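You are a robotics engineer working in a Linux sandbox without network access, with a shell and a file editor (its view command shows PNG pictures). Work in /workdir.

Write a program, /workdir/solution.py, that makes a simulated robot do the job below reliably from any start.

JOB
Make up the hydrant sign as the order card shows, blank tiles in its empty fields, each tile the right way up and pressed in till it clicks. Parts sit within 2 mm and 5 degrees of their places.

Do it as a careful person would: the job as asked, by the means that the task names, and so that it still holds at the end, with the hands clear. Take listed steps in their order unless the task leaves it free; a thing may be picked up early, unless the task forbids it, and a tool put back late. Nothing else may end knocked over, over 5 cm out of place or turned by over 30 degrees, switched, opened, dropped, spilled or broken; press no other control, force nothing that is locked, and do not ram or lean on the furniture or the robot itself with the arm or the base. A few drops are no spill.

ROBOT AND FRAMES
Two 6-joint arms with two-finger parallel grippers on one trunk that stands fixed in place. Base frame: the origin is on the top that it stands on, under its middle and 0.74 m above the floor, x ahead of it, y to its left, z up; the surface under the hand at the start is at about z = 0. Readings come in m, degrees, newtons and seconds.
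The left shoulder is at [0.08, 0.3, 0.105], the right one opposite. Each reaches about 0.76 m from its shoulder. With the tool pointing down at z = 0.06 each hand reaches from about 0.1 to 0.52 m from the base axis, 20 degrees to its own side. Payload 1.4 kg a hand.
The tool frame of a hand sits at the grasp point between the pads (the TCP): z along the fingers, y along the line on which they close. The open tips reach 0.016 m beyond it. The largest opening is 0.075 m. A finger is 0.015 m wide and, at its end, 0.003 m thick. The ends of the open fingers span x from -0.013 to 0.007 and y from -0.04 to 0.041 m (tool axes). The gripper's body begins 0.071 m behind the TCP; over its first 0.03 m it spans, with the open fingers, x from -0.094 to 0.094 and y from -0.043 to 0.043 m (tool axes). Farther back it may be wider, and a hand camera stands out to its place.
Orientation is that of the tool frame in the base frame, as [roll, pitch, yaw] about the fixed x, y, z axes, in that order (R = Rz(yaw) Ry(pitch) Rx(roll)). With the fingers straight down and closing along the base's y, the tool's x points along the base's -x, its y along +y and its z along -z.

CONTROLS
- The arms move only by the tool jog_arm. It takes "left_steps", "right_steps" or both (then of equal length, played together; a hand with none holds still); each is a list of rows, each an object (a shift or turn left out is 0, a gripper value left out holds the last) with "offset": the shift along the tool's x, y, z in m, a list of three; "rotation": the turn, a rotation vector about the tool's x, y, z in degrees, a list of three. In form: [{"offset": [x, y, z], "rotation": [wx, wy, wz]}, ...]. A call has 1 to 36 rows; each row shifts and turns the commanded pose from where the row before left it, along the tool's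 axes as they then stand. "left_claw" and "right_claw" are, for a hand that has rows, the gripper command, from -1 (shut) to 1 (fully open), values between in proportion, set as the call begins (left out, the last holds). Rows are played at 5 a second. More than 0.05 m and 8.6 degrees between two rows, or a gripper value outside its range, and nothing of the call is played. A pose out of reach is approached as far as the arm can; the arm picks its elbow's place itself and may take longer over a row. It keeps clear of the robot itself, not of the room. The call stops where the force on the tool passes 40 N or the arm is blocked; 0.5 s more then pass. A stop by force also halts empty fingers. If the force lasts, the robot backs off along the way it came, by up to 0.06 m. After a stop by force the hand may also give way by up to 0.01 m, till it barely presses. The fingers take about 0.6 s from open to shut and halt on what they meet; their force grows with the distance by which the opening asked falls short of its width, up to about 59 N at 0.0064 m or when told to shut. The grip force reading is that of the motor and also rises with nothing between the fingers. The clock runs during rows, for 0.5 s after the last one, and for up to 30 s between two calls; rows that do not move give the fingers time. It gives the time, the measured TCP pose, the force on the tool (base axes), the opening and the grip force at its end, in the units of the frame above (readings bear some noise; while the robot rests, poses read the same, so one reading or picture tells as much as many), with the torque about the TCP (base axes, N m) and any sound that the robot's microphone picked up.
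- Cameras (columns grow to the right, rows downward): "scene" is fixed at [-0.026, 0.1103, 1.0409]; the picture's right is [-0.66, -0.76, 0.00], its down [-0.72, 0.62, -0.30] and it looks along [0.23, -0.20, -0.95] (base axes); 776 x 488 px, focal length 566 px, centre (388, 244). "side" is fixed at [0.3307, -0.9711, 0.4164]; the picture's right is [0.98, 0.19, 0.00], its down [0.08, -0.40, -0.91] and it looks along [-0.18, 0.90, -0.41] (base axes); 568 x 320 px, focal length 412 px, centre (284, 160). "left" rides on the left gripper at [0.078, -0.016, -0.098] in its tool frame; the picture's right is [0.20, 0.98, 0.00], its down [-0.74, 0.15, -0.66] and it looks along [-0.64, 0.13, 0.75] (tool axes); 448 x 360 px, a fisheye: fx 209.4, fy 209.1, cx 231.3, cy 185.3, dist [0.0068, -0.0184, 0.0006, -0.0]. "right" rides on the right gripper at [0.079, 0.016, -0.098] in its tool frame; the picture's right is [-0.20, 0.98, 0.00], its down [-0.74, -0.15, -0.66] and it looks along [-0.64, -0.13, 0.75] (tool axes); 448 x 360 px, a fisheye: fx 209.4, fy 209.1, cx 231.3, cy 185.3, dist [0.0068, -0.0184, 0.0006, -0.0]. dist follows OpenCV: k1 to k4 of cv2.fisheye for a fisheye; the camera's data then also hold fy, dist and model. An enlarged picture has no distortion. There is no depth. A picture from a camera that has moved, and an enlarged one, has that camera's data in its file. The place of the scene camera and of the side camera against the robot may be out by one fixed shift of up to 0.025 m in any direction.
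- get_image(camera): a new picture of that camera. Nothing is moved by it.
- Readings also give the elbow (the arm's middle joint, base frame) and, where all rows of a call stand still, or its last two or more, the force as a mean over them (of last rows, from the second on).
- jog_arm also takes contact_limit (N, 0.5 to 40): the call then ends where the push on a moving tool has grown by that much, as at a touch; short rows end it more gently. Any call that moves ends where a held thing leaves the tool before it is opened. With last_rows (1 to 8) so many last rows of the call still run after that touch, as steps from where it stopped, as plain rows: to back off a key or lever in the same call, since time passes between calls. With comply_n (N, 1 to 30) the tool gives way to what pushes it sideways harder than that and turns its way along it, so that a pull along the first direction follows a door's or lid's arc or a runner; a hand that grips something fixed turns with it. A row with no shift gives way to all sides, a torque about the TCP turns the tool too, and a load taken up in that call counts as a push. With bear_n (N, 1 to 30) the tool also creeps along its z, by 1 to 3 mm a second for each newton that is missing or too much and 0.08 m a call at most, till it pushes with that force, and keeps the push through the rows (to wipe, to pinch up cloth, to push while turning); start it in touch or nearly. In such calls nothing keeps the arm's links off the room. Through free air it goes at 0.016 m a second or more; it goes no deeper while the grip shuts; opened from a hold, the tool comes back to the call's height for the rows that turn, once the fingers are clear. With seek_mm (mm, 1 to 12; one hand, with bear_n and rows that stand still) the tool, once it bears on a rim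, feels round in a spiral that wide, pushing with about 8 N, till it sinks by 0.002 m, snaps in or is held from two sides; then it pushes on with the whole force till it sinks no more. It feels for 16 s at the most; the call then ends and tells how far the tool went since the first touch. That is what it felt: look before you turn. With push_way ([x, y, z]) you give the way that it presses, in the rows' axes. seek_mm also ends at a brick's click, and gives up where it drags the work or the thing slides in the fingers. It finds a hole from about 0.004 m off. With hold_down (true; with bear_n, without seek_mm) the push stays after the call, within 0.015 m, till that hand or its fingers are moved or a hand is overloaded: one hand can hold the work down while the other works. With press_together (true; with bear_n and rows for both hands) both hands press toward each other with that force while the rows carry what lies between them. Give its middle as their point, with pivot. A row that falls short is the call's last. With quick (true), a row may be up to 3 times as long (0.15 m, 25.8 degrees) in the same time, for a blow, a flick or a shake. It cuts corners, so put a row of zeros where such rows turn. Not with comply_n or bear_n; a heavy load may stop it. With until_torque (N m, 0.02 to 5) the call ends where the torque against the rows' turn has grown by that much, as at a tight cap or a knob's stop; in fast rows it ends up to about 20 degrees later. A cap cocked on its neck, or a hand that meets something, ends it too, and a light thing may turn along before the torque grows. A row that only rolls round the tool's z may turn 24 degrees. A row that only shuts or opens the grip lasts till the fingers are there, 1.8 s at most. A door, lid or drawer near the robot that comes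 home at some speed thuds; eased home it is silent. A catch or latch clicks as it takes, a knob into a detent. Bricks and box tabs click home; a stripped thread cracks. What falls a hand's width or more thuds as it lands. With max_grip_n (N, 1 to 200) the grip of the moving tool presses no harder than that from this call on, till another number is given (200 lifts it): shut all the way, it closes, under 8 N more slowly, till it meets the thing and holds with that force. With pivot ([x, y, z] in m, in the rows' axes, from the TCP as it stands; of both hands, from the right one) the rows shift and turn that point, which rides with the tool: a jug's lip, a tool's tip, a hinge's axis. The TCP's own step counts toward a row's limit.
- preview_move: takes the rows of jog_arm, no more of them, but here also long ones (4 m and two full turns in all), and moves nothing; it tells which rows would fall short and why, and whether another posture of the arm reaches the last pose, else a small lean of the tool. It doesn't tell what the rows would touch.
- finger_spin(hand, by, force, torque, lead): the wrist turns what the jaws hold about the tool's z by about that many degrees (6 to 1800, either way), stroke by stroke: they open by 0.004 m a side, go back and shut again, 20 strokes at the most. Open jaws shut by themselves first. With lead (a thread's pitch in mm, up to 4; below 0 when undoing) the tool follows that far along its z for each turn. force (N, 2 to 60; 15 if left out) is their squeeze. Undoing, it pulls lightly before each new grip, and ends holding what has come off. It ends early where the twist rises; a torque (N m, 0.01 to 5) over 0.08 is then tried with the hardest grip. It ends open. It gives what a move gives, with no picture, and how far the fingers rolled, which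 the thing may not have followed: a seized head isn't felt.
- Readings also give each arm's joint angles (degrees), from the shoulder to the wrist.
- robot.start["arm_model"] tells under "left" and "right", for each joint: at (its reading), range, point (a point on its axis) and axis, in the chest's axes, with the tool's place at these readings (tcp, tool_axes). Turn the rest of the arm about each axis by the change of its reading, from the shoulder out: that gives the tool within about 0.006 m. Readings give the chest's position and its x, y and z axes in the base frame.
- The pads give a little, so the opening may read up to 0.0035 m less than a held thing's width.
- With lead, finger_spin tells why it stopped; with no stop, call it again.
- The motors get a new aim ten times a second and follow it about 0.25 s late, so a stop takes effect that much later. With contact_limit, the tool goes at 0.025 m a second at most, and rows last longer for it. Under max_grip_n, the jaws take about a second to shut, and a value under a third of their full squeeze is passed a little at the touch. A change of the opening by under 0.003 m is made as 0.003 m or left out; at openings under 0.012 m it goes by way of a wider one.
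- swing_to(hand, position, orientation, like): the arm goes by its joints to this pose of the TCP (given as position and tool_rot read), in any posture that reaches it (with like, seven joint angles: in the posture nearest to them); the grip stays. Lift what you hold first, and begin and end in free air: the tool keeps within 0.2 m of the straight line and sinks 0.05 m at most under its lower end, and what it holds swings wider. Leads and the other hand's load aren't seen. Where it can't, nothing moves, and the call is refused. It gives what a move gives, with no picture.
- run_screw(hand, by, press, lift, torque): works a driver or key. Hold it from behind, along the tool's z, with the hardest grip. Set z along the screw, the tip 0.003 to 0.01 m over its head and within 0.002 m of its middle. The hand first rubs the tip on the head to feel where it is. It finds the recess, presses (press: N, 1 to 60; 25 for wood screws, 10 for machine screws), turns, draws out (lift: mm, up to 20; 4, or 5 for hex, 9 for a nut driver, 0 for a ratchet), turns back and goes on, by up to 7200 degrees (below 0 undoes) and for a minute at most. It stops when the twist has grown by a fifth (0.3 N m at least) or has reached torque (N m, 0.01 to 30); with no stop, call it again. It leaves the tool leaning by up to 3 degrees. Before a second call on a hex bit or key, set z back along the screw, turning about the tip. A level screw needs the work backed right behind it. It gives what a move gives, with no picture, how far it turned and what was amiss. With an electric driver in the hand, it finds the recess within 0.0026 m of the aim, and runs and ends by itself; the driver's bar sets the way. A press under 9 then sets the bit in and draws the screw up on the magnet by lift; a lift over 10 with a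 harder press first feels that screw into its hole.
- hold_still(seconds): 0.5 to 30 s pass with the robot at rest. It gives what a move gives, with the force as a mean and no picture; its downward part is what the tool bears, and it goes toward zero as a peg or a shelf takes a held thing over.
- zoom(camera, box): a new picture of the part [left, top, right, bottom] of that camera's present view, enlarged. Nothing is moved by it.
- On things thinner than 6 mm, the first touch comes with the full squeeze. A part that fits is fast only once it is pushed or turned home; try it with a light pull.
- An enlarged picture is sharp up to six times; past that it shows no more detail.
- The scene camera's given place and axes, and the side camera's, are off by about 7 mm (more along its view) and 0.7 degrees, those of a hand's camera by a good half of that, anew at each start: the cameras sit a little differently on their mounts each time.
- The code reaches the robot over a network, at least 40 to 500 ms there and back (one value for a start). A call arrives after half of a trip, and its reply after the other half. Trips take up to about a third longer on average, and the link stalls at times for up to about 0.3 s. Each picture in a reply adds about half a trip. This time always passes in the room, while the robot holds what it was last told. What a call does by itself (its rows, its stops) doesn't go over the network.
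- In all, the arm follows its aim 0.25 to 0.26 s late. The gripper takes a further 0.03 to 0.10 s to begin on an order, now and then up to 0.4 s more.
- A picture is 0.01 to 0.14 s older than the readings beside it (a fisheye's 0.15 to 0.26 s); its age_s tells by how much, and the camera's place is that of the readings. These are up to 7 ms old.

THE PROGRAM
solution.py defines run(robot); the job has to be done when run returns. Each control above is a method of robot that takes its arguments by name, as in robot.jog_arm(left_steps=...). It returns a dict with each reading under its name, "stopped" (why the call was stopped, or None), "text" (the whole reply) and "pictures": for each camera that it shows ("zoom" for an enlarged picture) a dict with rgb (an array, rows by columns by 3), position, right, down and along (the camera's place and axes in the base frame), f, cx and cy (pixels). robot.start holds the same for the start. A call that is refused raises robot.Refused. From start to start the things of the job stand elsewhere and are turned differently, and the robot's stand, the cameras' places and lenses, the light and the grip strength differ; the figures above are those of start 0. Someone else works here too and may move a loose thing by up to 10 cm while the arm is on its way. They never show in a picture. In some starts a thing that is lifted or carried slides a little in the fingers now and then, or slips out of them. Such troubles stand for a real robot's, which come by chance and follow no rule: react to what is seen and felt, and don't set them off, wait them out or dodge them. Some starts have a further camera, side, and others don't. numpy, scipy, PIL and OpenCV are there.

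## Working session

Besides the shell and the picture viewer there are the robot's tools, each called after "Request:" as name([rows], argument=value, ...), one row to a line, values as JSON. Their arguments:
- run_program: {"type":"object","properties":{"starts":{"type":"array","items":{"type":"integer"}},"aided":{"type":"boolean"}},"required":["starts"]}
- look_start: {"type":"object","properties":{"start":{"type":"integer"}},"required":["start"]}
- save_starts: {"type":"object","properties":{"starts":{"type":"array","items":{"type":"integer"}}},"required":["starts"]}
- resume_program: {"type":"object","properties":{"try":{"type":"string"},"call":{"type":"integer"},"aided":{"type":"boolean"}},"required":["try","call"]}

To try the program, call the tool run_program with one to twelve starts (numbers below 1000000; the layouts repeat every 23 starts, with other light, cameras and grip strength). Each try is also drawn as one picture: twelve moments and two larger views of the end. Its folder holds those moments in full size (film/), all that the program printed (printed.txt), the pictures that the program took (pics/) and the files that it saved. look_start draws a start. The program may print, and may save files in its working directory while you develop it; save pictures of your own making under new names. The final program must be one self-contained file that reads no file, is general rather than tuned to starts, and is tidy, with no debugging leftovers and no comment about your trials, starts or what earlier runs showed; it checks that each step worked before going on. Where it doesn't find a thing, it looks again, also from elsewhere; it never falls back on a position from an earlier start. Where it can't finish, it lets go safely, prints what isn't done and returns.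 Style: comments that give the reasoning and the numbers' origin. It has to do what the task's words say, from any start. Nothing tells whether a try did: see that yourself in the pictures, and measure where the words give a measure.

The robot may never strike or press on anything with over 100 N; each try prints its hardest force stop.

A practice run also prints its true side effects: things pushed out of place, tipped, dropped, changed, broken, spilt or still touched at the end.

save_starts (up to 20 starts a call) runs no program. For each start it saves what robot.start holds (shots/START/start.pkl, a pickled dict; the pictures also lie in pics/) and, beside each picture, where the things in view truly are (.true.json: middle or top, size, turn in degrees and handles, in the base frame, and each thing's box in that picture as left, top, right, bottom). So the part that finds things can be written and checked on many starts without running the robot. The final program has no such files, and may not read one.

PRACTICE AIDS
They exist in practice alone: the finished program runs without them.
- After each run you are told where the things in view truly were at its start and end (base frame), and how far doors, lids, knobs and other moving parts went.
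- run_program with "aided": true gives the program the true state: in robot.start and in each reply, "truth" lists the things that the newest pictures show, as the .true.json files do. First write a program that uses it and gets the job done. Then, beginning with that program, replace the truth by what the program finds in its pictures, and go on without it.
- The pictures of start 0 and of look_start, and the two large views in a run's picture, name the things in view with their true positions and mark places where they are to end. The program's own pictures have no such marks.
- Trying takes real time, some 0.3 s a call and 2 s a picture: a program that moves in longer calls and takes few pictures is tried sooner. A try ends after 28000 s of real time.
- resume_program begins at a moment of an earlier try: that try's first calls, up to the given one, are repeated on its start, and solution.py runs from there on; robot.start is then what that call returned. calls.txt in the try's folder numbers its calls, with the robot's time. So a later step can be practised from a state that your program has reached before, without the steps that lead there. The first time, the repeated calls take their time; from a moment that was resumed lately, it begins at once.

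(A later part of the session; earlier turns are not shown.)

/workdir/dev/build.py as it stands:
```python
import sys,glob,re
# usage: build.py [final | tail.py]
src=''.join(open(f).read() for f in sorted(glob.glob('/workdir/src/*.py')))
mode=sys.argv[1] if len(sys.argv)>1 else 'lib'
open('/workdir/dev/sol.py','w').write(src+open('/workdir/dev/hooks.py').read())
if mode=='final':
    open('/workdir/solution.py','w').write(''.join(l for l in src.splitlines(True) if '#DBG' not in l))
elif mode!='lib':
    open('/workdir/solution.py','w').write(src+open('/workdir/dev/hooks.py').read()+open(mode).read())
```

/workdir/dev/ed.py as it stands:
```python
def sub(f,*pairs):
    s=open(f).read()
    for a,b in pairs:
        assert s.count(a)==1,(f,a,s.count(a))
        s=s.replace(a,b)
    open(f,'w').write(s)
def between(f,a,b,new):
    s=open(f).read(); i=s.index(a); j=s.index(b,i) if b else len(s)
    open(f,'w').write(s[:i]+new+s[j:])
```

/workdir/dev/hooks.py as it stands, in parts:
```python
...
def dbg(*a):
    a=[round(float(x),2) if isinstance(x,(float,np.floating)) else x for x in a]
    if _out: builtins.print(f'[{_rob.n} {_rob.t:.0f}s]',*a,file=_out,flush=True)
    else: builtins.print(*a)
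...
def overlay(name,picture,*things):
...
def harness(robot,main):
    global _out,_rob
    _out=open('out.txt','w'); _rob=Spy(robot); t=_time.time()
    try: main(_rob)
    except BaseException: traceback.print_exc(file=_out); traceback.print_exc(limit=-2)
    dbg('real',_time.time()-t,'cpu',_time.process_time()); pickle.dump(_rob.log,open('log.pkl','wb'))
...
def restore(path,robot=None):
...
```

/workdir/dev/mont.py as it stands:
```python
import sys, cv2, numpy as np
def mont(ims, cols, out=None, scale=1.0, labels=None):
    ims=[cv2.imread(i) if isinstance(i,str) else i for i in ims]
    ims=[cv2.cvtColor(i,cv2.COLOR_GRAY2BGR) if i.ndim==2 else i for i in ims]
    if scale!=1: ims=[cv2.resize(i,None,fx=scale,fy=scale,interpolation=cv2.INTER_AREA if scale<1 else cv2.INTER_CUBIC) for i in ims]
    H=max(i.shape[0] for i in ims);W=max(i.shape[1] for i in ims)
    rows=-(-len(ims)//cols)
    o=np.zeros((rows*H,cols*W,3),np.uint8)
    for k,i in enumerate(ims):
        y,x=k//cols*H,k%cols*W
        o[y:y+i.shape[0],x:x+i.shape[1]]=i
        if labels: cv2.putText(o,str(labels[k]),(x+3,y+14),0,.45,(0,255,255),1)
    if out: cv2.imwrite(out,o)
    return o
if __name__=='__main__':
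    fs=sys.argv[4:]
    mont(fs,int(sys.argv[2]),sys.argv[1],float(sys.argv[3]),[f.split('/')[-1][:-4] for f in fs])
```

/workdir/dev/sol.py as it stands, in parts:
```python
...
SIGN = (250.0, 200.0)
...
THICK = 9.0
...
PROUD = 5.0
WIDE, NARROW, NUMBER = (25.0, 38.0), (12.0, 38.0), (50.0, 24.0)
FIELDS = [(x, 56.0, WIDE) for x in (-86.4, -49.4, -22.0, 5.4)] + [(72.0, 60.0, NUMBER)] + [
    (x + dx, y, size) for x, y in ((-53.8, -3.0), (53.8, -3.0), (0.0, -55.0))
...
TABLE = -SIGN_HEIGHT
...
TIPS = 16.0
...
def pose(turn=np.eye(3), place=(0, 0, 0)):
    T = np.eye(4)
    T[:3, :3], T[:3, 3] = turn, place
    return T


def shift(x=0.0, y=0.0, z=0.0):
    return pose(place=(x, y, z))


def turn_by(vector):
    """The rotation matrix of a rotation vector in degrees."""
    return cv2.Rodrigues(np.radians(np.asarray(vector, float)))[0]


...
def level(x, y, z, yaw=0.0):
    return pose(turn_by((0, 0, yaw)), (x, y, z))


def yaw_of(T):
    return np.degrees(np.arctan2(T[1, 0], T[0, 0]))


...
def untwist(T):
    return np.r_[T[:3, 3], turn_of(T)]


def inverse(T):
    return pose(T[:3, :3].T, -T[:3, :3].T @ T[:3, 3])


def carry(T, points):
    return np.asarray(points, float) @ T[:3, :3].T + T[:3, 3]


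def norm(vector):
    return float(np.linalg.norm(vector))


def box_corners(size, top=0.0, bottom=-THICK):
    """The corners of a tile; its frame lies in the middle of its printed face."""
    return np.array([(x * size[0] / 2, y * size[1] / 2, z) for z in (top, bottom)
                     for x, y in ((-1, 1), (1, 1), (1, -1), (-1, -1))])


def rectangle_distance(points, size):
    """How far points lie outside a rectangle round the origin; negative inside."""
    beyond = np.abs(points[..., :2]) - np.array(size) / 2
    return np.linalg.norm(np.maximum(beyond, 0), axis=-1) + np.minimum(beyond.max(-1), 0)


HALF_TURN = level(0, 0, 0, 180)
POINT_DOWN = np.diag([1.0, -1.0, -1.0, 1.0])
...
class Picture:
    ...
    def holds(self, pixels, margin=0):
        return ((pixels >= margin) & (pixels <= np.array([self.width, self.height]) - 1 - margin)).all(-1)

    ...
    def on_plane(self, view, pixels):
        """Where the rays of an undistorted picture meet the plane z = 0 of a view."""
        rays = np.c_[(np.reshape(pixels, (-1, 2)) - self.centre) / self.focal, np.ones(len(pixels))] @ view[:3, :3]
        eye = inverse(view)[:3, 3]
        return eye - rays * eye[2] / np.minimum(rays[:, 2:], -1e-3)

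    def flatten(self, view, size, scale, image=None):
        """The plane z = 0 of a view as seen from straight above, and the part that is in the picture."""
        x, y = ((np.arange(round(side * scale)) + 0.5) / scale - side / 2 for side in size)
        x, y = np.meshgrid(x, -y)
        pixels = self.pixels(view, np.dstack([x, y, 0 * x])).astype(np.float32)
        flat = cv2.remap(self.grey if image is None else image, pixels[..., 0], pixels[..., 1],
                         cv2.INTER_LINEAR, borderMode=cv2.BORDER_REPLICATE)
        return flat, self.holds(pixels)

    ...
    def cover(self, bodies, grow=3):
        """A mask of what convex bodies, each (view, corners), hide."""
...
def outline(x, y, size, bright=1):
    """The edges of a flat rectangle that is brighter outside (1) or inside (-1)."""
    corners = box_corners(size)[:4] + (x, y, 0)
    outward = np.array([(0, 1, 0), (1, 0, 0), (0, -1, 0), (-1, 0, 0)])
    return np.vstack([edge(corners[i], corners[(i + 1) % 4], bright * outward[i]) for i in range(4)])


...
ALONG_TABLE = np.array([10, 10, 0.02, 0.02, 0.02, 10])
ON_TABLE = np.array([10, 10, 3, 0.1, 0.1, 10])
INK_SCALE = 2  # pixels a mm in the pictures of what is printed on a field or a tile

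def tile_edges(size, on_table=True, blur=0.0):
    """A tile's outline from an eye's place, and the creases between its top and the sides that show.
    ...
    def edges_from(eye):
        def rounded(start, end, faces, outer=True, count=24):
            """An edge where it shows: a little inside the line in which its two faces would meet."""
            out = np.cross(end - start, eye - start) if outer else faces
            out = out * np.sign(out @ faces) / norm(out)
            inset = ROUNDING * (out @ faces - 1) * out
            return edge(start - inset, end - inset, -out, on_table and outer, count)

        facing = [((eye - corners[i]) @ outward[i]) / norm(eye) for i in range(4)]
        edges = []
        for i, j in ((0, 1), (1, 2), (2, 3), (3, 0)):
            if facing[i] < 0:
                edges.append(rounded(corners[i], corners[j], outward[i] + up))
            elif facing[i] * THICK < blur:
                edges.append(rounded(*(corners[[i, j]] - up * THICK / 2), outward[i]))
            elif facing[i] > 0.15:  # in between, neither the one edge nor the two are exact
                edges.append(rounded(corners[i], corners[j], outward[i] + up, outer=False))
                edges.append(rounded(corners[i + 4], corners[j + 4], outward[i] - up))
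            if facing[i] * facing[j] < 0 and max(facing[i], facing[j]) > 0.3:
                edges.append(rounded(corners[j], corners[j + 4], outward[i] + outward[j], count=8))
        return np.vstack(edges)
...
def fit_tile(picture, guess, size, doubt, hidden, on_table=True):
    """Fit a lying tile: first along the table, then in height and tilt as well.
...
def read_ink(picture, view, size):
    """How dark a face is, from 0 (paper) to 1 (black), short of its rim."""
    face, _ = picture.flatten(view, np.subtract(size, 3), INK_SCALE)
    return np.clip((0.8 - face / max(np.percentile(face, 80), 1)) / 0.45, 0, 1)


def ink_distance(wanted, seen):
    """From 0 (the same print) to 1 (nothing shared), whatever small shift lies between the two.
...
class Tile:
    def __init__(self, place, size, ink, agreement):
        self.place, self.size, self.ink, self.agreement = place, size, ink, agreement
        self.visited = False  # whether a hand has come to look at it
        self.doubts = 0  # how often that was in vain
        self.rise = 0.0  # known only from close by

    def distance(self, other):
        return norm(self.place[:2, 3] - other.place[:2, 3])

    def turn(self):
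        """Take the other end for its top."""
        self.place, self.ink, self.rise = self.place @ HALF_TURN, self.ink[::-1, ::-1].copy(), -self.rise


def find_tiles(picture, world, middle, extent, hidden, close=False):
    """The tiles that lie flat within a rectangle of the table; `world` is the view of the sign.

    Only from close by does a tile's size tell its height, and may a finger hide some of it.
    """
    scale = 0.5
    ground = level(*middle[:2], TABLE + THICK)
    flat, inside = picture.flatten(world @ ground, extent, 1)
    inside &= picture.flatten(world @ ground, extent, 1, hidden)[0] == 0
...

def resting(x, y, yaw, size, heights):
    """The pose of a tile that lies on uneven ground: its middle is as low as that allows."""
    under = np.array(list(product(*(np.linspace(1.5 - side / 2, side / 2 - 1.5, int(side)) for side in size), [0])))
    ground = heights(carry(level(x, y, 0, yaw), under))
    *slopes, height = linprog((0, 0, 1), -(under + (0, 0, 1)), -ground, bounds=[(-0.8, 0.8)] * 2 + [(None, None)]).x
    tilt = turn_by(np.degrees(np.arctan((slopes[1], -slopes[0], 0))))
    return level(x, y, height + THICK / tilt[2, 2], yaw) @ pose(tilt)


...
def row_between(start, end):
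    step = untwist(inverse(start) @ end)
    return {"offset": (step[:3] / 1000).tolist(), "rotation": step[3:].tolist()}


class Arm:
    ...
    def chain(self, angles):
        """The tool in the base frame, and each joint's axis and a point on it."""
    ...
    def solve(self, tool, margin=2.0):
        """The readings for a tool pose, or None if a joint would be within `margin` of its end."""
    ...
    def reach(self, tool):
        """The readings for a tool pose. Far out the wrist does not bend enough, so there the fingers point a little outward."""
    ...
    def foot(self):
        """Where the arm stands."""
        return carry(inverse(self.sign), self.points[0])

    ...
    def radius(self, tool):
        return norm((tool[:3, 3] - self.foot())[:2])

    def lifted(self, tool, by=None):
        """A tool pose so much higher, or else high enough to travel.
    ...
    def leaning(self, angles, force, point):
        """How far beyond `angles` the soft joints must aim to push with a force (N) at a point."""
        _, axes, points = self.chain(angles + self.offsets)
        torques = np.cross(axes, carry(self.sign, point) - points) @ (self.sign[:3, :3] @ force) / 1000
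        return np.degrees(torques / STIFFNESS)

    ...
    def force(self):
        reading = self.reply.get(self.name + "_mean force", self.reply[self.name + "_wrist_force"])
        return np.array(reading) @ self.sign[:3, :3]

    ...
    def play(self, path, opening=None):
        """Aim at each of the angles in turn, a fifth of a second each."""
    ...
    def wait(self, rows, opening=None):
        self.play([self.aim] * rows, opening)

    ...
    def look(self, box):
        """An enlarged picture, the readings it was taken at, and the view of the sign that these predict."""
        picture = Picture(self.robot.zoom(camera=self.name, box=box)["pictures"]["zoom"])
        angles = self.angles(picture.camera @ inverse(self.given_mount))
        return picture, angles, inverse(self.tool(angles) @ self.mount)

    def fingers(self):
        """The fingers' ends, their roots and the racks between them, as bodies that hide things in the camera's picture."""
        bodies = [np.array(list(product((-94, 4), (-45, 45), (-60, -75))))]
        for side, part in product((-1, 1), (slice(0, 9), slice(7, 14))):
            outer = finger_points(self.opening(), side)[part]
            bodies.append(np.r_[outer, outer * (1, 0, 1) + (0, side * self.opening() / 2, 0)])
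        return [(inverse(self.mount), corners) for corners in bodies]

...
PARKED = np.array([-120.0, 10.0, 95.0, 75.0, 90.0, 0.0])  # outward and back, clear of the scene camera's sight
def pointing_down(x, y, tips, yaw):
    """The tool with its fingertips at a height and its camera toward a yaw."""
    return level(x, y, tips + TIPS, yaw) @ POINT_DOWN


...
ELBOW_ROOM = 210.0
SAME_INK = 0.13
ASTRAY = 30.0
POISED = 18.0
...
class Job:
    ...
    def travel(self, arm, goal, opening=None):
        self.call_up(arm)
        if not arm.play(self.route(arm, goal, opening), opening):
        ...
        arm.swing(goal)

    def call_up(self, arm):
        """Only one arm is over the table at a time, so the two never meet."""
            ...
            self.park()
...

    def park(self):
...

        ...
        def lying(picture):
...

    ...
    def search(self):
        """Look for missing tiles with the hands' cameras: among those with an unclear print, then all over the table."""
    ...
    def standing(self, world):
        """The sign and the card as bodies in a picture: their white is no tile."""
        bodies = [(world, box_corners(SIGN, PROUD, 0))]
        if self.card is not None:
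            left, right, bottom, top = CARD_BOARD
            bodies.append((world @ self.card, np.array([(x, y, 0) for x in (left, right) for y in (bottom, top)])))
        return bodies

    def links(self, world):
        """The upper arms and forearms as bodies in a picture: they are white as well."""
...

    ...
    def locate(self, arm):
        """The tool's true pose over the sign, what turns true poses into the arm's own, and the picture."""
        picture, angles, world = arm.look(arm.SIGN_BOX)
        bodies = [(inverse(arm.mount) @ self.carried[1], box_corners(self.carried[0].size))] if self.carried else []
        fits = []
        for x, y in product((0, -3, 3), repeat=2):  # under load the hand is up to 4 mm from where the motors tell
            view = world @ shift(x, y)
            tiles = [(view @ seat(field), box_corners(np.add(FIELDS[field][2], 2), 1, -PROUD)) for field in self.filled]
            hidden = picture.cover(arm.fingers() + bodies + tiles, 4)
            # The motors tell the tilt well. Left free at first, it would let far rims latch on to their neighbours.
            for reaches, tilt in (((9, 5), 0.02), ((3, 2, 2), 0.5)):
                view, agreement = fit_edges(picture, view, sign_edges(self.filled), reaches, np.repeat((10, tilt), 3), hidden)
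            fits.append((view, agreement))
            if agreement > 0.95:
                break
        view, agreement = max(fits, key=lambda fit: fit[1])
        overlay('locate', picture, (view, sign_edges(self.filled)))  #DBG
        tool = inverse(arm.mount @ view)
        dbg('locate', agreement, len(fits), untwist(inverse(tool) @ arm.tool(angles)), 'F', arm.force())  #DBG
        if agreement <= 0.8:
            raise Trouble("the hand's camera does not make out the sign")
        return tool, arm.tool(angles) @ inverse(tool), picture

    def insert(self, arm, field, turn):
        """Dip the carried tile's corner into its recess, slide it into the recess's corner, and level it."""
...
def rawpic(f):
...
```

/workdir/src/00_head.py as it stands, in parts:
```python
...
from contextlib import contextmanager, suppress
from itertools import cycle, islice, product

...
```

```bash
cd /workdir && cat dev/x6.py; cat > dev/xcramp.py <<'EOF'
def main(robot):
    job,_=restore('/workdir/runs/028_start51/c0644_set13.pkl',robot)
    arm=job.arms[0]; job.call_up(arm)
    tile=min(job.loose,key=lambda t:arm.radius(t.place)); foot=arm.foot()
    dbg('tile',untwist(tile.place),'foot',foot,'radius',arm.radius(tile.place), 'offsets',arm.offsets)
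    out=(tile.place[:3,3]-foot)*(1,1,0); out/=norm(out); ry=np.degrees(np.arctan2(out[1],out[0]))
    job.travel(arm,arm.reach(pointing_down(*(foot+out*200)[:2],30,ry+180)),20)
    first=True
    for opening in (23,0):
      arm.wait(3,opening)
      for roll in (0,30,-30,60,-60,90,-90,110,-110):
        line=''
        for lean in (0,15,25,35,45,60):
            # lean: fingers point inward
            def tool(r):
                R=turn_by(lean*np.cross((0,0,1),out))@pointing_down(0,0,0,ry+180+roll)[:3,:3]
                return pose(R,np.r_[(foot+out*r)[:2],TABLE+3]-R@np.array([0,0,TIPS]))
            rs=[];path=[]
            for r in range(150,45,-3):
                a=arm.solve(tool(r),0.5)
                if a is not None: rs.append(r); path.append(a)
            if not path: line+='   --'; continue
            poses=[arm.chain(a)[0] for a in [arm.aim]+path]
            t=robot.preview_move(left_steps=[row_between(s,e) for s,e in zip(poses,poses[1:])])['text']
            import re
            m=re.search(r'[Rr]ows? (\d+)',t[t.find('preview'):] if 'preview' in t else t)
            if first and 'fall short' in t: dbg(t[-900:]); first=False
            if 'fall short' in t and m: k=int(m[1]); line+=' %4s'%(rs[k-2] if k>1 else 'no')
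            else: line+=' %3dk'%rs[-1]
        dbg('open',opening,'roll %4d'%roll,line)
def run(robot): harness(robot,main)
EOF
python3 dev/build.py dev/xcramp.py
```

```text
def main(robot):
    job,m=restore('/workdir/runs/015_start3/c0131_set.pkl',robot)
    arm=job.arms[1]; field=8; x,y,size=FIELDS[field]
    def aim(tips,f=0):
        T=pointing_down(x,y,tips,0); q=arm.reach(T); return q+arm.leaning(q,np.array([0,0,-f]),carry(T,(0,0,TIPS)))
    def look(name):
        picture,angles,world=arm.look(arm.NEAR_BOX)
        hidden=picture.cover(arm.fingers()+[(world@seat(8),box_corners((31,44)))],4)
        w,ag=fit_edges(picture,world,sign_edges(job.filled),(14,8,4,2,2),np.array([10,10,10,1,1,1]),hidden)
        v,ag2=fit_edges(picture,w@seat(8),tile_edges(size,False),(6,3,2),np.array([.2,.2,3,.2,.2,.2]),picture.cover(arm.fingers(),6))
        overlay(name,picture,(v,tile_edges(size,False)))
        dbg(name,ag,'tips',carry(shift(-x,-y)@inverse(arm.mount@w),(0,0,TIPS)),'tile',ag2,untwist(shift(-x,-y)@inverse(w)@v),'F',arm.force(),arm.reply['text'][arm.reply['text'].find('chest axes')+60:].replace('\n',' | '))
    arm.wait(3,0); look('closed')
    arm.play([aim(t) for t in (20,15,12,10,8,7)]); look('near')
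    for f in (4,8,12,16,20,24,28,32,36):
        arm.play([aim(5,f)]*3); look('press%d'%f)
    arm.play([aim(t,f) for t,f in ((5,15),(5,0),(15,0),(25,0),(25,0))],60); look('up')
def run(robot): harness(robot,main)
```

Request:
resume_program(try="028_start51", call=644)

```text
start 51: the program ran to its end; ended at 1025 s after 113 calls; force stops 0; side effects: none; picture: runs/029_start51/film.png
truly, at the start (base frame, m): letter tile middle [0.087, -0.141, 0.005], turned 157.0 degrees; digit tile middle [0.302, 0.272, 0.005], turned -104.0 degrees; digit tile middle [0.421, -0.223, 0.005], turned -50.0 degrees; digit tile middle [0.19, 0.164, 0.005], turned -76.0 degrees; number tile middle [0.435, -0.289, 0.005], turned -163.0 degrees; digit tile middle [0.399, -0.394, 0.005], turned 31.0 degrees; digit tile middle [0.325, 0.173, 0.005], turned -88.0 degrees; comma tile middle [0.117, 0.365, 0.005], turned 139.0 degrees; digit tile middle [0.303, -0.31, 0.005], turned -113.0 degrees; blank tile middle [0.278, -0.238, 0.005], turned -128.0 degrees; blank tile middle [0.456, 0.22, 0.005], turned -71.0 degrees; narrow blank tile middle [0.188, -0.236, 0.005], turned -12.0 degrees; blank tile middle [0.142, 0.219, 0.005], turned -103.0 degrees; blank tile middle [0.281, 0.325, 0.005], turned -92.0 degrees; digit tile middle [0.385, 0.252, 0.005], turned -109.0 degrees; comma tile middle [0.301, -0.374, 0.005], turned -156.0 degrees
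truly, at the end (base frame, m): letter tile middle [0.374, 0.067, 0.017], turned -90.0 degrees; digit tile middle [0.374, 0.03, 0.017], turned -90.0 degrees; digit tile middle [0.374, 0.002, 0.017], turned -90.0 degrees; digit tile middle [0.374, -0.025, 0.017], turned -90.0 degrees; number tile middle [0.378, -0.092, 0.017], turned -90.0 degrees; digit tile middle [0.315, 0.069, 0.017], turned -90.0 degrees; digit tile middle [0.315, 0.041, 0.017], turned -90.0 degrees; digit tile middle [0.315, -0.001, 0.017], turned -90.0 degrees; blank tile middle [0.315, -0.067, 0.017], turned -90.0 degrees; blank tile middle [0.315, -0.039, 0.017], turned -90.0 degrees; narrow blank tile middle [0.315, -0.088, 0.017], turned 89.0 degrees; blank tile middle [0.142, 0.219, 0.005], turned -103.0 degrees; blank tile middle [0.315, -0.109, 0.017], turned 90.0 degrees; digit tile middle [0.385, 0.252, 0.005], turned -109.0 degrees; comma tile middle [0.315, 0.02, 0.017], turned -90.0 degrees; digit tile middle [0.426, 0.154, 0.005], turned -111.0 degrees
```

```bash
cd /workdir && cut -c1-600 runs/029_start51/out.txt
```

```text
[645 1002s] tile [-385.21 -205.78   -7.3     0.      0.     48.91] foot [-319.49 -263.37   49.2 ] radius 87.38 offsets [ 0.    0.31  0.07 -1.25  2.21  1.16]
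[649 1007s] left hand would fall short: row 1, 2, 3, 4, 5, 6, 7, 8, 9, 10, 11, 12, 13, 14, 15, 16, 17, 18, 19, 20, 21, 22, 23, 24, 25, 26, 27, 28, 29, 30, 31, 32, 33, 34, 35 (row 1: the arm would meet the robot's body; short by 0.018 m and 0.0 degrees; no clear posture reaches the last pose from here)
[654 1007s] open 23 roll    0    no  129  105   84   66   51
[660 1007s] open 23 roll   30   108   93   81   75   72   60
[666 1007s] open 23 roll  -30    no  123   99   81   60  48k
[672 1007s] open 23 roll   60   105   93   84   81   75   63
[678 1007s] open 23 roll  -60   102   81   66   51  48k  48k
[684 1007s] open 23 roll   90   126  111  102   93   84   75
[690 1007s] open 23 roll  -90   108   84   72   60   57  48k
[696 1007s] open 23 roll  110   141  120  108   99   87   75
[702 1007s] open 23 roll -110   120   93   84   78   69   60
[709 1016s] open 0 roll    0    no  129  105   84   66  48k
[715 1016s] open 0 roll   30    87   75   63   57   51  48k
[721 1016s] open 0 roll  -30    no  123   99   81   60  48k
[727 1016s] open 0 roll   60   105   81   72   66   60  48k
[733 1016s] open 0 roll  -60   102   78   63  48k  48k  48k
[739 1016s] open 0 roll   90   114   99   90   81   78   66
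[745 1016s] open 0 roll  -90   108   84   66   51  48k  48k
[751 1016s] open 0 roll  110   132  111   99   93   81   72
[757 1016s] open 0 roll -110   120   90   75   60   51  48k
[757 1016s] real 29.93 cpu 5.64
```

```bash
cd /workdir && cat > dev/xdrag.py <<'EOF'
def main(robot):
    job,_=restore('/workdir/runs/028_start51/c0644_set13.pkl',robot)
    arm=job.arms[0]; job.call_up(arm)
    tile=min(job.loose,key=lambda t:arm.radius(t.place)); foot=arm.foot()
    out=(tile.place[:3,3]-foot)*(1,1,0); out/=norm(out); ry=np.degrees(np.arctan2(out[1],out[0]))
    def tool(point,lean=25,roll=-75):
        R=turn_by(lean*np.cross((0,0,1),out))@pointing_down(0,0,0,ry+180+roll)[:3,:3]
        return pose(R,point-R@np.array([0,0,TIPS]))
    def see(name,mid):
        picture,_,world=arm.look([140,60,320,240])
        found=find_tiles(picture,world,mid[:2],(160,160),picture.cover(arm.fingers(),4),True)
        overlay(name,picture,*[(world@t.place,tile_edges(t.size)) for t in found])
        dbg(name,[(t.size,untwist(t.place)) for t in found],'tips',carry(arm.tool(),(0,0,TIPS)),'F',arm.force())
        return found
    p=tile.place[:3,3]
    job.travel(arm,arm.reach(arm.lifted(tool(p))),0); arm.wait(2)
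    p=see('above',p)[0].place[:3,3]
    def aim(point,down):
        q=arm.reach(tool(point)); return q+arm.leaning(q,np.array([0,0,-down]),point)
    for down,a,b in ((3,0,30),(6,30,60),(10,60,90)):
        if a==0:
            arm.play([aim(p+(0,0,z),0) for z in (20,15,10,6,3)]+[aim(p,down)]*3); see('touch',p)
        arm.play([aim(p+out*d,down) for d in np.arange(a,b+1,3)]); see('drag%d'%b,p+out*b)
    arm.play([arm.reach(arm.lifted(arm.tool()))]*3); see('up',p+out*60)
    job.park()
def run(robot): harness(robot,main)
EOF
python3 dev/build.py dev/xdrag.py
```

```text
(no output)
```

Request:
resume_program(try="028_start51", call=644)

```text
start 51: the program ran to its end; ended at 1031 s after 18 calls; force stops 0; side effects: none; picture: runs/030_start51/film.png
truly, at the start (base frame, m): letter tile middle [0.087, -0.141, 0.005], turned 157.0 degrees; digit tile middle [0.302, 0.272, 0.005], turned -104.0 degrees; digit tile middle [0.421, -0.223, 0.005], turned -50.0 degrees; digit tile middle [0.19, 0.164, 0.005], turned -76.0 degrees; number tile middle [0.435, -0.289, 0.005], turned -163.0 degrees; digit tile middle [0.399, -0.394, 0.005], turned 31.0 degrees; digit tile middle [0.325, 0.173, 0.005], turned -88.0 degrees; comma tile middle [0.117, 0.365, 0.005], turned 139.0 degrees; digit tile middle [0.303, -0.31, 0.005], turned -113.0 degrees; blank tile middle [0.278, -0.238, 0.005], turned -128.0 degrees; blank tile middle [0.456, 0.22, 0.005], turned -71.0 degrees; narrow blank tile middle [0.188, -0.236, 0.005], turned -12.0 degrees; blank tile middle [0.142, 0.219, 0.005], turned -103.0 degrees; blank tile middle [0.281, 0.325, 0.005], turned -92.0 degrees; digit tile middle [0.385, 0.252, 0.005], turned -109.0 degrees; comma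 tile middle [0.301, -0.374, 0.005], turned -156.0 degrees
truly, at the end (base frame, m): letter tile middle [0.374, 0.067, 0.017], turned -90.0 degrees; digit tile middle [0.374, 0.03, 0.017], turned -90.0 degrees; digit tile middle [0.374, 0.002, 0.017], turned -90.0 degrees; digit tile middle [0.374, -0.025, 0.017], turned -90.0 degrees; number tile middle [0.378, -0.092, 0.017], turned -90.0 degrees; digit tile middle [0.315, 0.069, 0.017], turned -90.0 degrees; digit tile middle [0.315, 0.041, 0.017], turned -90.0 degrees; comma tile middle [0.128, 0.381, 0.005], turned 139.0 degrees; digit tile middle [0.315, -0.001, 0.017], turned -90.0 degrees; blank tile middle [0.315, -0.067, 0.017], turned -90.0 degrees; blank tile middle [0.315, -0.039, 0.017], turned -90.0 degrees; narrow blank tile middle [0.315, -0.088, 0.017], turned 89.0 degrees; blank tile middle [0.142, 0.219, 0.005], turned -103.0 degrees; blank tile middle [0.315, -0.109, 0.017], turned 90.0 degrees; digit tile middle [0.385, 0.252, 0.005], turned -109.0 degrees; comma tile middle [0.315, 0.02, 0.017], turned -90.0 degrees
```

```bash
cd /workdir && cut -c1-300 runs/030_start51/out.txt; python3 dev/mont.py view/m.jpg 3 0.7 runs/030_start51/o*.jpg
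```

```text
[649 1010s] above [((12.0, 38.0), array([-388.11, -205.84,   -3.22,   -0.  ,   -0.  ,   49.16]))] tips [-399.34 -194.35   29.03] F [-0.66  0.32  0.03]
[651 1013s] touch [((12.0, 38.0), array([-388.68, -206.12,   -2.71,    0.  ,   -0.  ,   50.96]))] tips [-391.58 -200.86   -4.21] F [-0.96  0.77  3.34]
[653 1016s] drag30 [((12.0, 38.0), array([-396.34, -198.54,   -2.5 ,   -0.01,    0.  ,   59.72]))] tips [-406.1  -188.67   -3.67] F [ 1.4  -0.22  2.3 ]
[655 1019s] drag60 [((12.0, 38.0), array([-403.86, -193.75,   -4.5 ,   -0.04,   -0.04,   49.28]))] tips [-436.35 -155.73  -13.19] F [ 0.49 -1.01  0.1 ]
[657 1022s] drag90 [] tips [-450.66 -142.39  -14.3 ] F [ 1.88 -2.02  2.7 ]
[659 1024s] up [((12.0, 38.0), array([-404.66, -194.05,   -3.66,   -0.03,   -0.02,   49.17]))] tips [-449.52 -143.39   26.21] F [-0.13  0.43 -0.16]
[662 1031s] real 19.36 cpu 1.16
```

View /workdir/view/m.jpg

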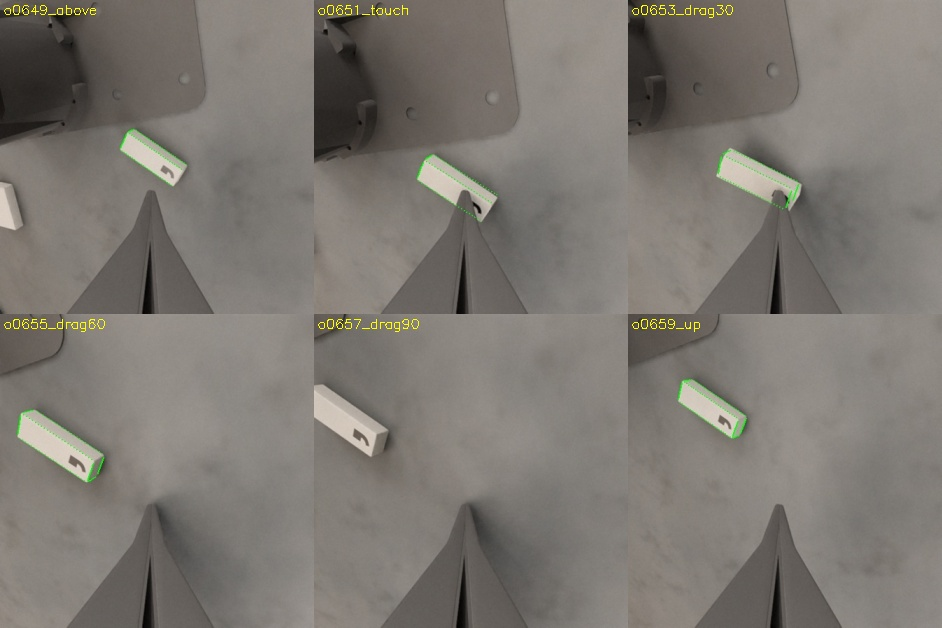

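```bash
cd /workdir && cp -r src src_028 && cat > /tmp/e3.py <<'EOF'
import sys
sys.path.insert(0,'dev')
from ed import *
sub('src/00_head.py',
('''FIELDS = [''','''EDGEWISE = {(THICK, max(size), min(size)): size for size in (WIDE, NARROW, NUMBER)}  # the same, standing on a long side
FIELDS = ['''))
sub('src/10_geom.py',
('''def box_corners(size, top=0.0, bottom=-THICK):
    """The corners of a tile; its frame lies in the middle of its printed face."""
    return np.array([(x * size[0] / 2, y * size[1] / 2, z) for z in (top, bottom)
''','''def height_of(size):
    """A size has a third number only if that is not a tile's thickness."""
    return size[2] if len(size) > 2 else THICK


def box_corners(size, top=0.0):
    """The corners of a tile; its frame lies in the middle of its upper face."""
    return np.array([(x * size[0] / 2, y * size[1] / 2, z) for z in (top, top - height_of(size))
'''),
('np.array(size) / 2\n    return np.linalg','np.array(size[:2]) / 2\n    return np.linalg'),
('''HALF_TURN =''','''def lying(size, place):
    """The pose of a tile on the table, right under or over a given one."""
    return level(*place[:2, 3], TABLE + height_of(size), yaw_of(place))


HALF_TURN ='''))
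sub('src/20_vision.py',
('/ scale - side / 2 for side in size)','/ scale - side / 2 for side in size[:2])'),
('''    corners = box_corners(size)
    outward, up''','''    corners, height = box_corners(size), height_of(size)
    outward, up'''),
('facing[i] * THICK < blur','facing[i] * height < blur'),
('up * THICK / 2','up * height / 2'),
('''        self.rise = 0.0  # known only from close by
''','''        self.rise = 0.0  # known only from close by
        self.refusals = 0  # how often the robot would not let a hand get to it
        self.face_down = False  # whether there is reason to think so; a tile's back is blank
        self.half_turned = False  # whether it was stood up from lying face down: its face is then toward its -x

    def blank(self):
        return ink_distance(0 * self.ink, self.ink) < SAME_INK

    def upset(self):
        return self.size in EDGEWISE or self.face_down and self.blank()

    def kind(self):
        """Its size when it lies flat."""
        return EDGEWISE.get(self.size, self.size)
'''),
('''INK_SCALE = 2''','''SAME_INK = 0.13
INK_SCALE = 2'''),
('for side in size), [0])))','for side in size[:2]), [0])))'),
('height + THICK / tilt[2, 2]','height + height_of(size) / tilt[2, 2]'),
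)
between('src/20_vision.py','def find_tiles(','def resting(','''def match_tiles(bright, sizes, eye):
    """How well a tile's top fits the bright patches at each pixel (2 mm), and with which size and yaw it fits best."""
    shapes, scores = list(product(sizes, range(0, 180, 6))), []
    for size, yaw in shapes:
        top = carry(level(0, 0, 0, yaw), box_corners(size)[:4])[:, :2]
        foot = top + eye[:2] * height_of(size) / eye[2]  # it shows beside the top, on the eye's side
        face, whole = (cv2.fillConvexPoly(np.zeros((160, 160), np.uint8), cv2.convexHull(
            (corners * (2, -2) + 79.5).round().astype(np.int32)), 1) for corners in (top, np.r_[top, foot]))
        ring = cv2.dilate(whole, cv2.getStructuringElement(cv2.MORPH_ELLIPSE, (17, 17))) - whole
        kernel = cv2.resize(face / face.sum() - ring / ring.sum(), (40, 40), interpolation=cv2.INTER_AREA)
        scores.append(cv2.filter2D(bright, -1, 16 * kernel, borderType=cv2.BORDER_CONSTANT))
    return np.max(scores, axis=0), np.argmax(scores, axis=0), shapes


def find_tiles(picture, world, middle, extent, hidden, close=False):
    """The tiles within a rectangle of the table, and the bright patches that fit none; `world` is the view of the sign.

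    Only from close by does a tile's size tell its height, and may a finger hide some of it.
    """
    ground = level(*middle[:2], TABLE + THICK)
    flat, inside = picture.flatten(world @ ground, extent, 1)
    inside &= picture.flatten(world @ ground, extent, 1, hidden)[0] == 0
    if inside.sum() < 3000:
        return [], []
    # Tiles are about 1.7 times as bright as the table; opening wipes out all that is as small as they.
    table = cv2.morphologyEx(cv2.medianBlur(flat.astype(np.uint8), 15), cv2.MORPH_CLOSE, np.ones((9, 9)))
    table = np.maximum(cv2.morphologyEx(table, cv2.MORPH_OPEN, np.ones((55, 55))), 0.8 * np.median(flat[inside]))
    bright = binary_fill_holes((flat > 1.33 * table) & inside).astype(np.float32)
    bright = cv2.resize(bright, None, fx=0.5, fy=0.5, interpolation=cv2.INTER_AREA)
    eye = inverse(world @ ground)[:3, 3]
    rows, columns = np.indices(bright.shape)
    matches = [match_tiles(bright, sizes, eye) for sizes in [EDGEWISE.values()] + [[size] for size in EDGEWISE]]

    def fit(match, near):
        """The tile of a match's best shape within a mask, or None if there is no whole one."""
        score, shape, shapes = match
        row, column = np.unravel_index((score * near).argmax(), score.shape)
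        size, yaw = shapes[shape[row, column]]
        top = np.array([2 * column - extent[0] / 2, extent[1] / 2 - 2 * row, 0])
        guess = ground @ level(*top + (eye - top) * (height_of(size) - THICK) / eye[2], yaw)
        corners = carry(guess, box_corners(np.add(size, 8)))
        pixels = picture.pixels(world, corners).astype(int)
        if (score[row, column] <= 0.5 or not picture.holds(pixels).all()
                or rectangle_distance(corners - ground[:3, 3], extent).max() > 0
                or not close and hidden[pixels[:, 1], pixels[:, 0]].any()):
            return None  # cut by a border, a wide tile looks like a narrow one
        view, agreement = fit_tile(picture, world @ guess, size, ON_TABLE if close else ALONG_TABLE, hidden)
        return Tile(inverse(world) @ view, size, read_ink(picture, view, size), agreement)

    tiles, patches, left = [], [], np.max([match[0] for match in matches], axis=0) > 0.5
    for match in matches:
        while (match[0] * left).max() > 0.5:
            row, column = np.unravel_index((match[0] * left).argmax(), left.shape)
            near = left & (np.hypot(rows - row, columns - column) <= 8)
            left &= ~near
            tile = fit(match, near)
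            if tile is None or any(rectangle_distance((inverse(other.place) @ tile.place)[:3, 3], other.size) <= 3 for other in tiles):
                continue
            if tile.agreement < 0.9:  # nearly all tiles lie flat, so one on edge has to fit clearly better
                rivals = filter(None, (fit(other, near) for other in matches[1:] if other is not match))
                tile = max([tile, *rivals], key=lambda rival: rival.agreement - 0.1 * (rival.size in EDGEWISE))
            (tiles if tile.agreement - 0.1 * (tile.size in EDGEWISE) > 0.7 else patches).append(tile)
    return tiles, patches


''')
sub('src/40_job.py',('SAME_INK = 0.13\n',''),('box_corners(SIGN, PROUD, 0)','box_corners((*SIGN, PROUD), PROUD)'))
sub('src/50_handle.py',('box_corners(np.add(FIELDS[field][2], 2), 1, -PROUD)','box_corners((*np.add(FIELDS[field][2], 2), PROUD + 1), 1)'))
EOF
python3 /tmp/e3.py && grep -n "box_corners(" src/*.py | grep -v "^src/20" | cut -c1-170; python3 dev/build.py lib; cat > dev/t33.py <<'EOF'
# new find_tiles against recorded survey / close pictures
from sol import *
from sol import _obj
import glob,sys,time,re
from multiprocessing import Pool
def one(d):
    out=[]
    cps=sorted(glob.glob(d+'/c*_prep.pkl'))
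    job,_=restore(cps[0]); n0=int(cps[0].split('/c')[-1][:4])
    for a in job.arms: a.aim=PARKED.copy()
    fs=sorted(glob.glob(d+'/r*_survey.pkl'))[:int(sys.argv[2])]
    T=[];P=[];old=0;t=time.time()
    for f in fs:
        p,views=rawpic(f); old+=len(views)
        g=p.on_plane(job.scene_view@shift(z=TABLE),[(0,0),(p.width,0),(p.width,p.height),(0,p.height)])
        reach=carry(job.base,[(0,-750,0),(620,750,0)])
        low=np.maximum(g[:,:2].min(0),reach[:,:2].min(0)); high=np.minimum(g[:,:2].max(0),reach[:,:2].max(0))
        t_,p_=find_tiles(p,job.scene_view,(low+high)/2,2*((high-low)//2),p.cover(job.standing(job.scene_view)+job.links(job.scene_view)))
        T+=[(f[-15:-11],x) for x in t_];P+=[(f[-15:-11],x) for x in p_]
    fm=lambda L:' '.join('%s:%s(%.0f,%.0f)%.2f'%(n,'x'.join('%d'%s for s in x.size),*carry(inverse(job.base),x.place[:3,3])[:2],x.agreement) for n,x in L)
    return '%s %d pics %.1fs old %d new %d | edge %s | patches %s'%(d[5:],len(fs),time.time()-t,old,len(T),fm([x for x in T if x[1].size in EDGEWISE]),fm([x for x in P if all(x[1].distance(y[1])>12 for y in T)]))
if __name__=='__main__':
    with Pool(4) as pool:
        for r in pool.map(one,[d for d in sorted(glob.glob(sys.argv[1])) if glob.glob(d+'/c*_prep.pkl')]): print(r[:420])
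EOF
nproc; python3 dev/t33.py 'runs/02[5-8]_start*' 9
```

```text
src/10_geom.py:63:def box_corners(size, top=0.0):
src/40_job.py:204:        picture = self.scene_zoom(self.scene.box_round(guess, box_corners(np.add(SIGN, 40))))
src/40_job.py:224:        picture = self.scene_zoom(self.scene.box_round(self.scene_view, box_corners(np.add(HOLDER, 90))))
src/40_job.py:246:        frame = box_corners(SIGN)[:4]
src/40_job.py:327:        bodies = [(world, box_corners((*SIGN, PROUD), PROUD))]
src/50_handle.py:117:        bodies = [(inverse(arm.mount) @ self.carried[1], box_corners(self.carried[0].size))] if self.carried else []
src/50_handle.py:121:            tiles = [(view @ seat(field), box_corners((*np.add(FIELDS[field][2], 2), PROUD + 1), 1)) for field in self.filled]
src/60_plan.py:179:            self.put(arm, level(*here[:2, 3], self.heights(carry(here, box_corners(tile.size))).max() + THICK, yaw_of(here)))
src/60_plan.py:207:        on_table = carry(stray.place, box_corners(stray.size))[:, 2].max() < TABLE + THICK + 1
src/60_plan.py:259:            picture = self.scene_zoom(self.scene.box_round(self.scene_view, box_corners(SIGN)))
2
025_start10 9 pics 14.7s old 32 new 32 | edge  | patches 0083:9x38x25(479,272)0.26 0086:9x38x25(478,266)0.11 0087:9x38x12(60,-9)0.51 0087:9x38x25(58,-16)0.41 0088:9x38x12(60,2)0.62 0088:9x38x12(25,42)0.50 0091:12x38(110,-641)0.25
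025_start14 9 pics 15.2s old 18 new 19 | edge 0081:9x38x12(235,314)0.82 0081:9x38x12(307,373)0.96 | patches 0081:9x38x25(410,390)0.24 0082:9x38x25(37,-1)0.51 0083:9x38x25(38,5)0.44
025_start16 9 pics 12.0s old 27 new 27 | edge  | patches 0100:9x38x25(43,5)0.69 0100:9x38x25(41,-12)0.54 0100:9x38x12(39,18)0.48
025_start9 9 pics 14.3s old 28 new 28 | edge  | patches 0079:9x38x25(42,643)0.37
026_start10 9 pics 15.8s old 32 new 32 | edge  | patches 0083:9x38x25(480,271)0.26 0083:9x38x25(434,325)0.27 0086:9x38x25(479,267)0.16 0087:9x38x12(61,-0)0.49 0087:9x38x12(59,-15)0.40 0088:9x38x25(60,-1)0.61 0088:9x38x12(25,42)0.49 0091:12x38(112,-639)0.24
026_start11 9 pics 13.2s old 26 new 27 | edge  | patches 0083:9x38x25(366,325)0.26 0083:9x38x25(342,257)0.30 0084:9x38x25(342,263)0.25 0086:9x38x25(337,-112)0.29 0086:9x38x25(342,256)0.30 0088:9x38x25(45,3)0.44 0089:9x38x25(561,-618)0.15
026_start16 9 pics 13.4s old 27 new 27 | edge  | patches 0084:12x38(85,603)0.32 0088:9x38x12(43,2)0.65 0088:9x38x12(42,-12)0.50
026_start2 9 pics 17.7s old 27 new 27 | edge  | patches 0069:9x38x12(40,18)0.44 0070:9x38x25(267,135)0.27 0071:12x38(40,6)0.38 0071:9x38x12(40,18)0.41
026_start20 9 pics 18.1s old 25 new 25 | edge  | patches 
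026_start9 9 pics 14.1s old 28 new 27 | edge  | patches 0067:9x38x25(49,643)0.30
027_start3 9 pics 12.0s old 27 new 28 | edge  | patches 0110:9x38x12(28,10)0.48
027_start4 9 pics 13.8s old 26 new 26 | edge  | patches 0104:25x38(434,-393)0.46 0106:9x38x12(37,9)0.43 0106:9x38x12(37,-7)0.35
027_start5 9 pics 18.1s old 24 new 24 | edge  | patches 0111:12x38(76,557)0.30 0113:9x38x25(46,9)0.59 0113:9x38x25(41,24)0.60 0113:9x38x12(45,-10)0.59
027_start7 9 pics 16.3s old 28 new 28 | edge  | patches 0101:12x38(481,115)0.39 0101:12x38(479,130)0.41 0101:12x38(477,147)0.37 0101:12x38(476,163)0.30 0101:9x38x12(458,294)0.34 0101:9x38x25(473,271)0.28 0102:9x38x25(371,220)0.26 0102:9x38x25(286,250)0.20 0102:9x38x25(310,205)0.30 0102:9x38x25(247,146)0.19 0104:12x38(477,150)0.36 0104:12x38(509,-130)0.36 0104:12x38(486,70)0.38 0104:12x38(488,49)0.38 0104:12x38(481,11
028_start49 9 pics 11.2s old 27 new 27 | edge  | patches 0103:25x38(377,-307)0.45 0104:9x50x24(29,3)0.47 0104:9x38x25(28,-8)0.42 0104:9x38x25(28,19)0.46 0105:9x38x25(350,-366)0.29 0106:25x38(377,-307)0.45
028_start50 9 pics 20.2s old 29 new 29 | edge  | patches 0106:9x38x12(39,4)0.53 0106:9x38x25(37,-13)0.44 0107:9x38x25(294,-388)0.29 0107:9x38x25(204,-308)0.25
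028_start51 8 pics 12.5s old 21 new 21 | edge  | patches 0080:9x38x25(279,-298)0.29 0081:9x38x12(47,-1)0.57 0081:9x38x25(42,22)0.61 0081:9x38x12(46,-12)0.49
028_start53 9 pics 6.7s old 30 new 30 | edge  | patches 0103:9x38x25(285,251)0.24 0103:9x38x25(310,206)0.28 0103:9x38x25(370,220)0.28 0103:9x38x25(325,160)0.30 0104:9x38x12(321,218)0.38 0104:9x38x25(285,250)0.26 0106:9x38x25(323,150)0.29 0108:9x38x25(37,7)0.46 0109:9x38x25(369,-244)0.36
028_start54 9 pics 10.4s old 28 new 28 | edge  | patches 0110:9x38x25(408,-308)0.29 0110:9x38x25(371,-250)0.34 0112:9x38x25(54,6)0.55 0112:9x38x12(54,-10)0.44 0113:9x38x25(372,-256)0.17 0114:9x38x25(372,-255)0.16
028_start58 9 pics 7.9s old 27 new 27 | edge  | patches 0074:9x38x25(355,-332)0.27 0075:12x38(261,-321)0.58 0075:9x50x24(40,-0)0.50 0076:9x50x24(39,-1)0.57
```

```bash
cd /workdir && cat > /tmp/e4.py <<'EOF'
import sys
sys.path.insert(0,'dev')
from ed import *
between('src/20_vision.py','    rows, columns = np.indices(bright.shape)','def resting(','''    rows, columns = np.indices(bright.shape)
    match = cache(lambda *sizes: match_tiles(bright, sizes, eye))

    def fit(near, *sizes):
        """The tile that fits best within a mask, or None if no whole one is there."""
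        score, shape, shapes = match(*sizes)
        row, column = np.unravel_index((score * near).argmax(), score.shape)
        size, yaw = shapes[shape[row, column]]
        top = np.array([2 * column - extent[0] / 2, extent[1] / 2 - 2 * row, 0])
        guess = ground @ level(*top + (eye - top) * (height_of(size) - THICK) / eye[2], yaw)
        corners = carry(guess, box_corners(np.add(size, 8)))
        pixels = picture.pixels(world, corners).astype(int)
        if (score[row, column] <= 0.5 or not picture.holds(pixels).all()
                or rectangle_distance(corners - ground[:3, 3], extent).max() > 0
                or not close and hidden[pixels[:, 1], pixels[:, 0]].any()):
            return None  # cut by a border, a wide tile looks like a narrow one
        view, agreement = fit_tile(picture, world @ guess, size, ON_TABLE if close else ALONG_TABLE, hidden)
        # Nearly all tiles lie flat, so one on edge has to fit clearly better.
        return Tile(inverse(world) @ view, size, read_ink(picture, view, size), agreement - 0.1 * (size in EDGEWISE))

    tiles, patches, score = [], [], match(WIDE, NARROW, NUMBER)[0].copy()
    while score.max() > 0.5:
        row, column = np.unravel_index(score.argmax(), score.shape)
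        near = (np.hypot(rows - row, columns - column) <= 8) & (score > 0)
        score[near] = 0
        tile = fit(near, WIDE, NARROW, NUMBER)
        if tile and all(rectangle_distance((inverse(other.place) @ tile.place)[:3, 3], other.size) > 3 for other in tiles):
            if tile.agreement < 0.9:
                tile = max(filter(None, [tile] + [fit(near, size) for size in EDGEWISE]), key=lambda rival: rival.agreement)
            (tiles if tile.agreement > 0.7 else patches).append(tile)
    return tiles, patches


''')
sub('src/00_head.py',('from itertools','from functools import cache\nfrom itertools'))
EOF
python3 /tmp/e4.py; python3 --version; python3 dev/build.py lib; sed -i 's/Pool(4)/Pool(2)/' dev/t33.py; python3 dev/t33.py 'runs/02[5-8]_start*' 9 | cut -c1-300; python3 dev/t33.py 'runs/028_start58' 27
```

```text
Python 3.13.15
025_start10 9 pics 4.7s old 32 new 32 | edge  | patches 0091:12x38(110,-641)0.25
025_start14 9 pics 6.1s old 18 new 19 | edge 0081:9x38x12(235,314)0.72 0081:9x38x12(307,373)0.86 | patches 
025_start16 9 pics 4.3s old 27 new 27 | edge  | patches 0100:9x38x25(43,5)0.59
025_start9 9 pics 4.4s old 28 new 28 | edge  | patches 
026_start10 9 pics 4.9s old 32 new 32 | edge  | patches 0091:12x38(112,-639)0.24
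026_start11 9 pics 4.3s old 26 new 27 | edge  | patches 
026_start16 9 pics 4.7s old 27 new 27 | edge  | patches 0084:12x38(85,603)0.32 0088:9x38x12(43,2)0.55
026_start2 9 pics 6.2s old 27 new 27 | edge  | patches 0071:12x38(40,6)0.38
026_start20 9 pics 5.9s old 25 new 25 | edge  | patches 
026_start9 9 pics 4.3s old 28 new 27 | edge  | patches 
027_start3 9 pics 3.8s old 27 new 28 | edge  | patches 
027_start4 9 pics 5.0s old 26 new 26 | edge  | patches 0104:25x38(434,-393)0.46
027_start5 9 pics 5.4s old 24 new 24 | edge  | patches 0111:12x38(76,557)0.30 0113:9x38x25(46,9)0.49
027_start7 9 pics 5.8s old 28 new 28 | edge  | patches 0101:12x38(481,115)0.39 0101:12x38(479,130)0.41 0101:12x38(477,147)0.37 0101:12x38(476,163)0.30 0104:12x38(477,150)0.36 0104:12x38(509,-130)0.36 0104:12x38(486,70)0.38 0104:12x38(488,49)0.38 0104:12x38(481,112)0.43 0104:12x38(500,-54)0.38 0104:1
028_start49 9 pics 4.2s old 27 new 27 | edge  | patches 0103:25x38(377,-307)0.45 0106:25x38(377,-307)0.45
028_start50 9 pics 6.6s old 29 new 29 | edge  | patches 
028_start51 8 pics 4.5s old 21 new 21 | edge  | patches 0081:9x38x12(47,-1)0.47
028_start53 9 pics 4.0s old 30 new 30 | edge  | patches 
028_start54 9 pics 4.8s old 28 new 28 | edge  | patches 
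028_start58 9 pics 5.2s old 27 new 27 | edge  | patches 0075:12x38(261,-321)0.58
028_start58 27 pics 16.0s old 67 new 68 | edge 0263:9x38x25(270,-362)0.90 | patches 0075:12x38(261,-321)0.58 0234:12x38(261,-321)0.58 0264:12x38(261,-321)0.62
```

```bash
cd /workdir && python3 - <<'EOF'
import sys; sys.path.insert(0,'dev')
from sol import *
import glob
d='runs/025_start14'
job,_=restore(sorted(glob.glob(d+'/c*_prep.pkl'))[0])
p,views=rawpic(d+'/r0081_survey.pkl')
print([(t.size,carry(inverse(job.base),t.place[:3,3]).round(),round(t.agreement,2)) for t in job.loose if t.size==NARROW])
ims=[]
for xy in ((235,314),(307,373)):
    u=p.pixels(job.scene_view,carry(job.base,(*xy,0))*(1,1,0)+(0,0,-7)).astype(int)
    ims.append(cv2.resize(cv2.getRectSubPix(p.rgb[...,::-1].copy(),(100,100),(float(u[0]),float(u[1]))),None,fx=4,fy=4,interpolation=cv2.INTER_CUBIC))
cv2.imwrite('view/m.jpg',np.hstack(ims))
EOF
```

```text
[((12.0, 38.0), array([ 235., -229.,   10.]), np.float64(1.0)), ((12.0, 38.0), array([141.,  77.,  10.]), np.float64(0.88)), ((12.0, 38.0), array([111., 375.,  10.]), np.float64(1.0))]
```

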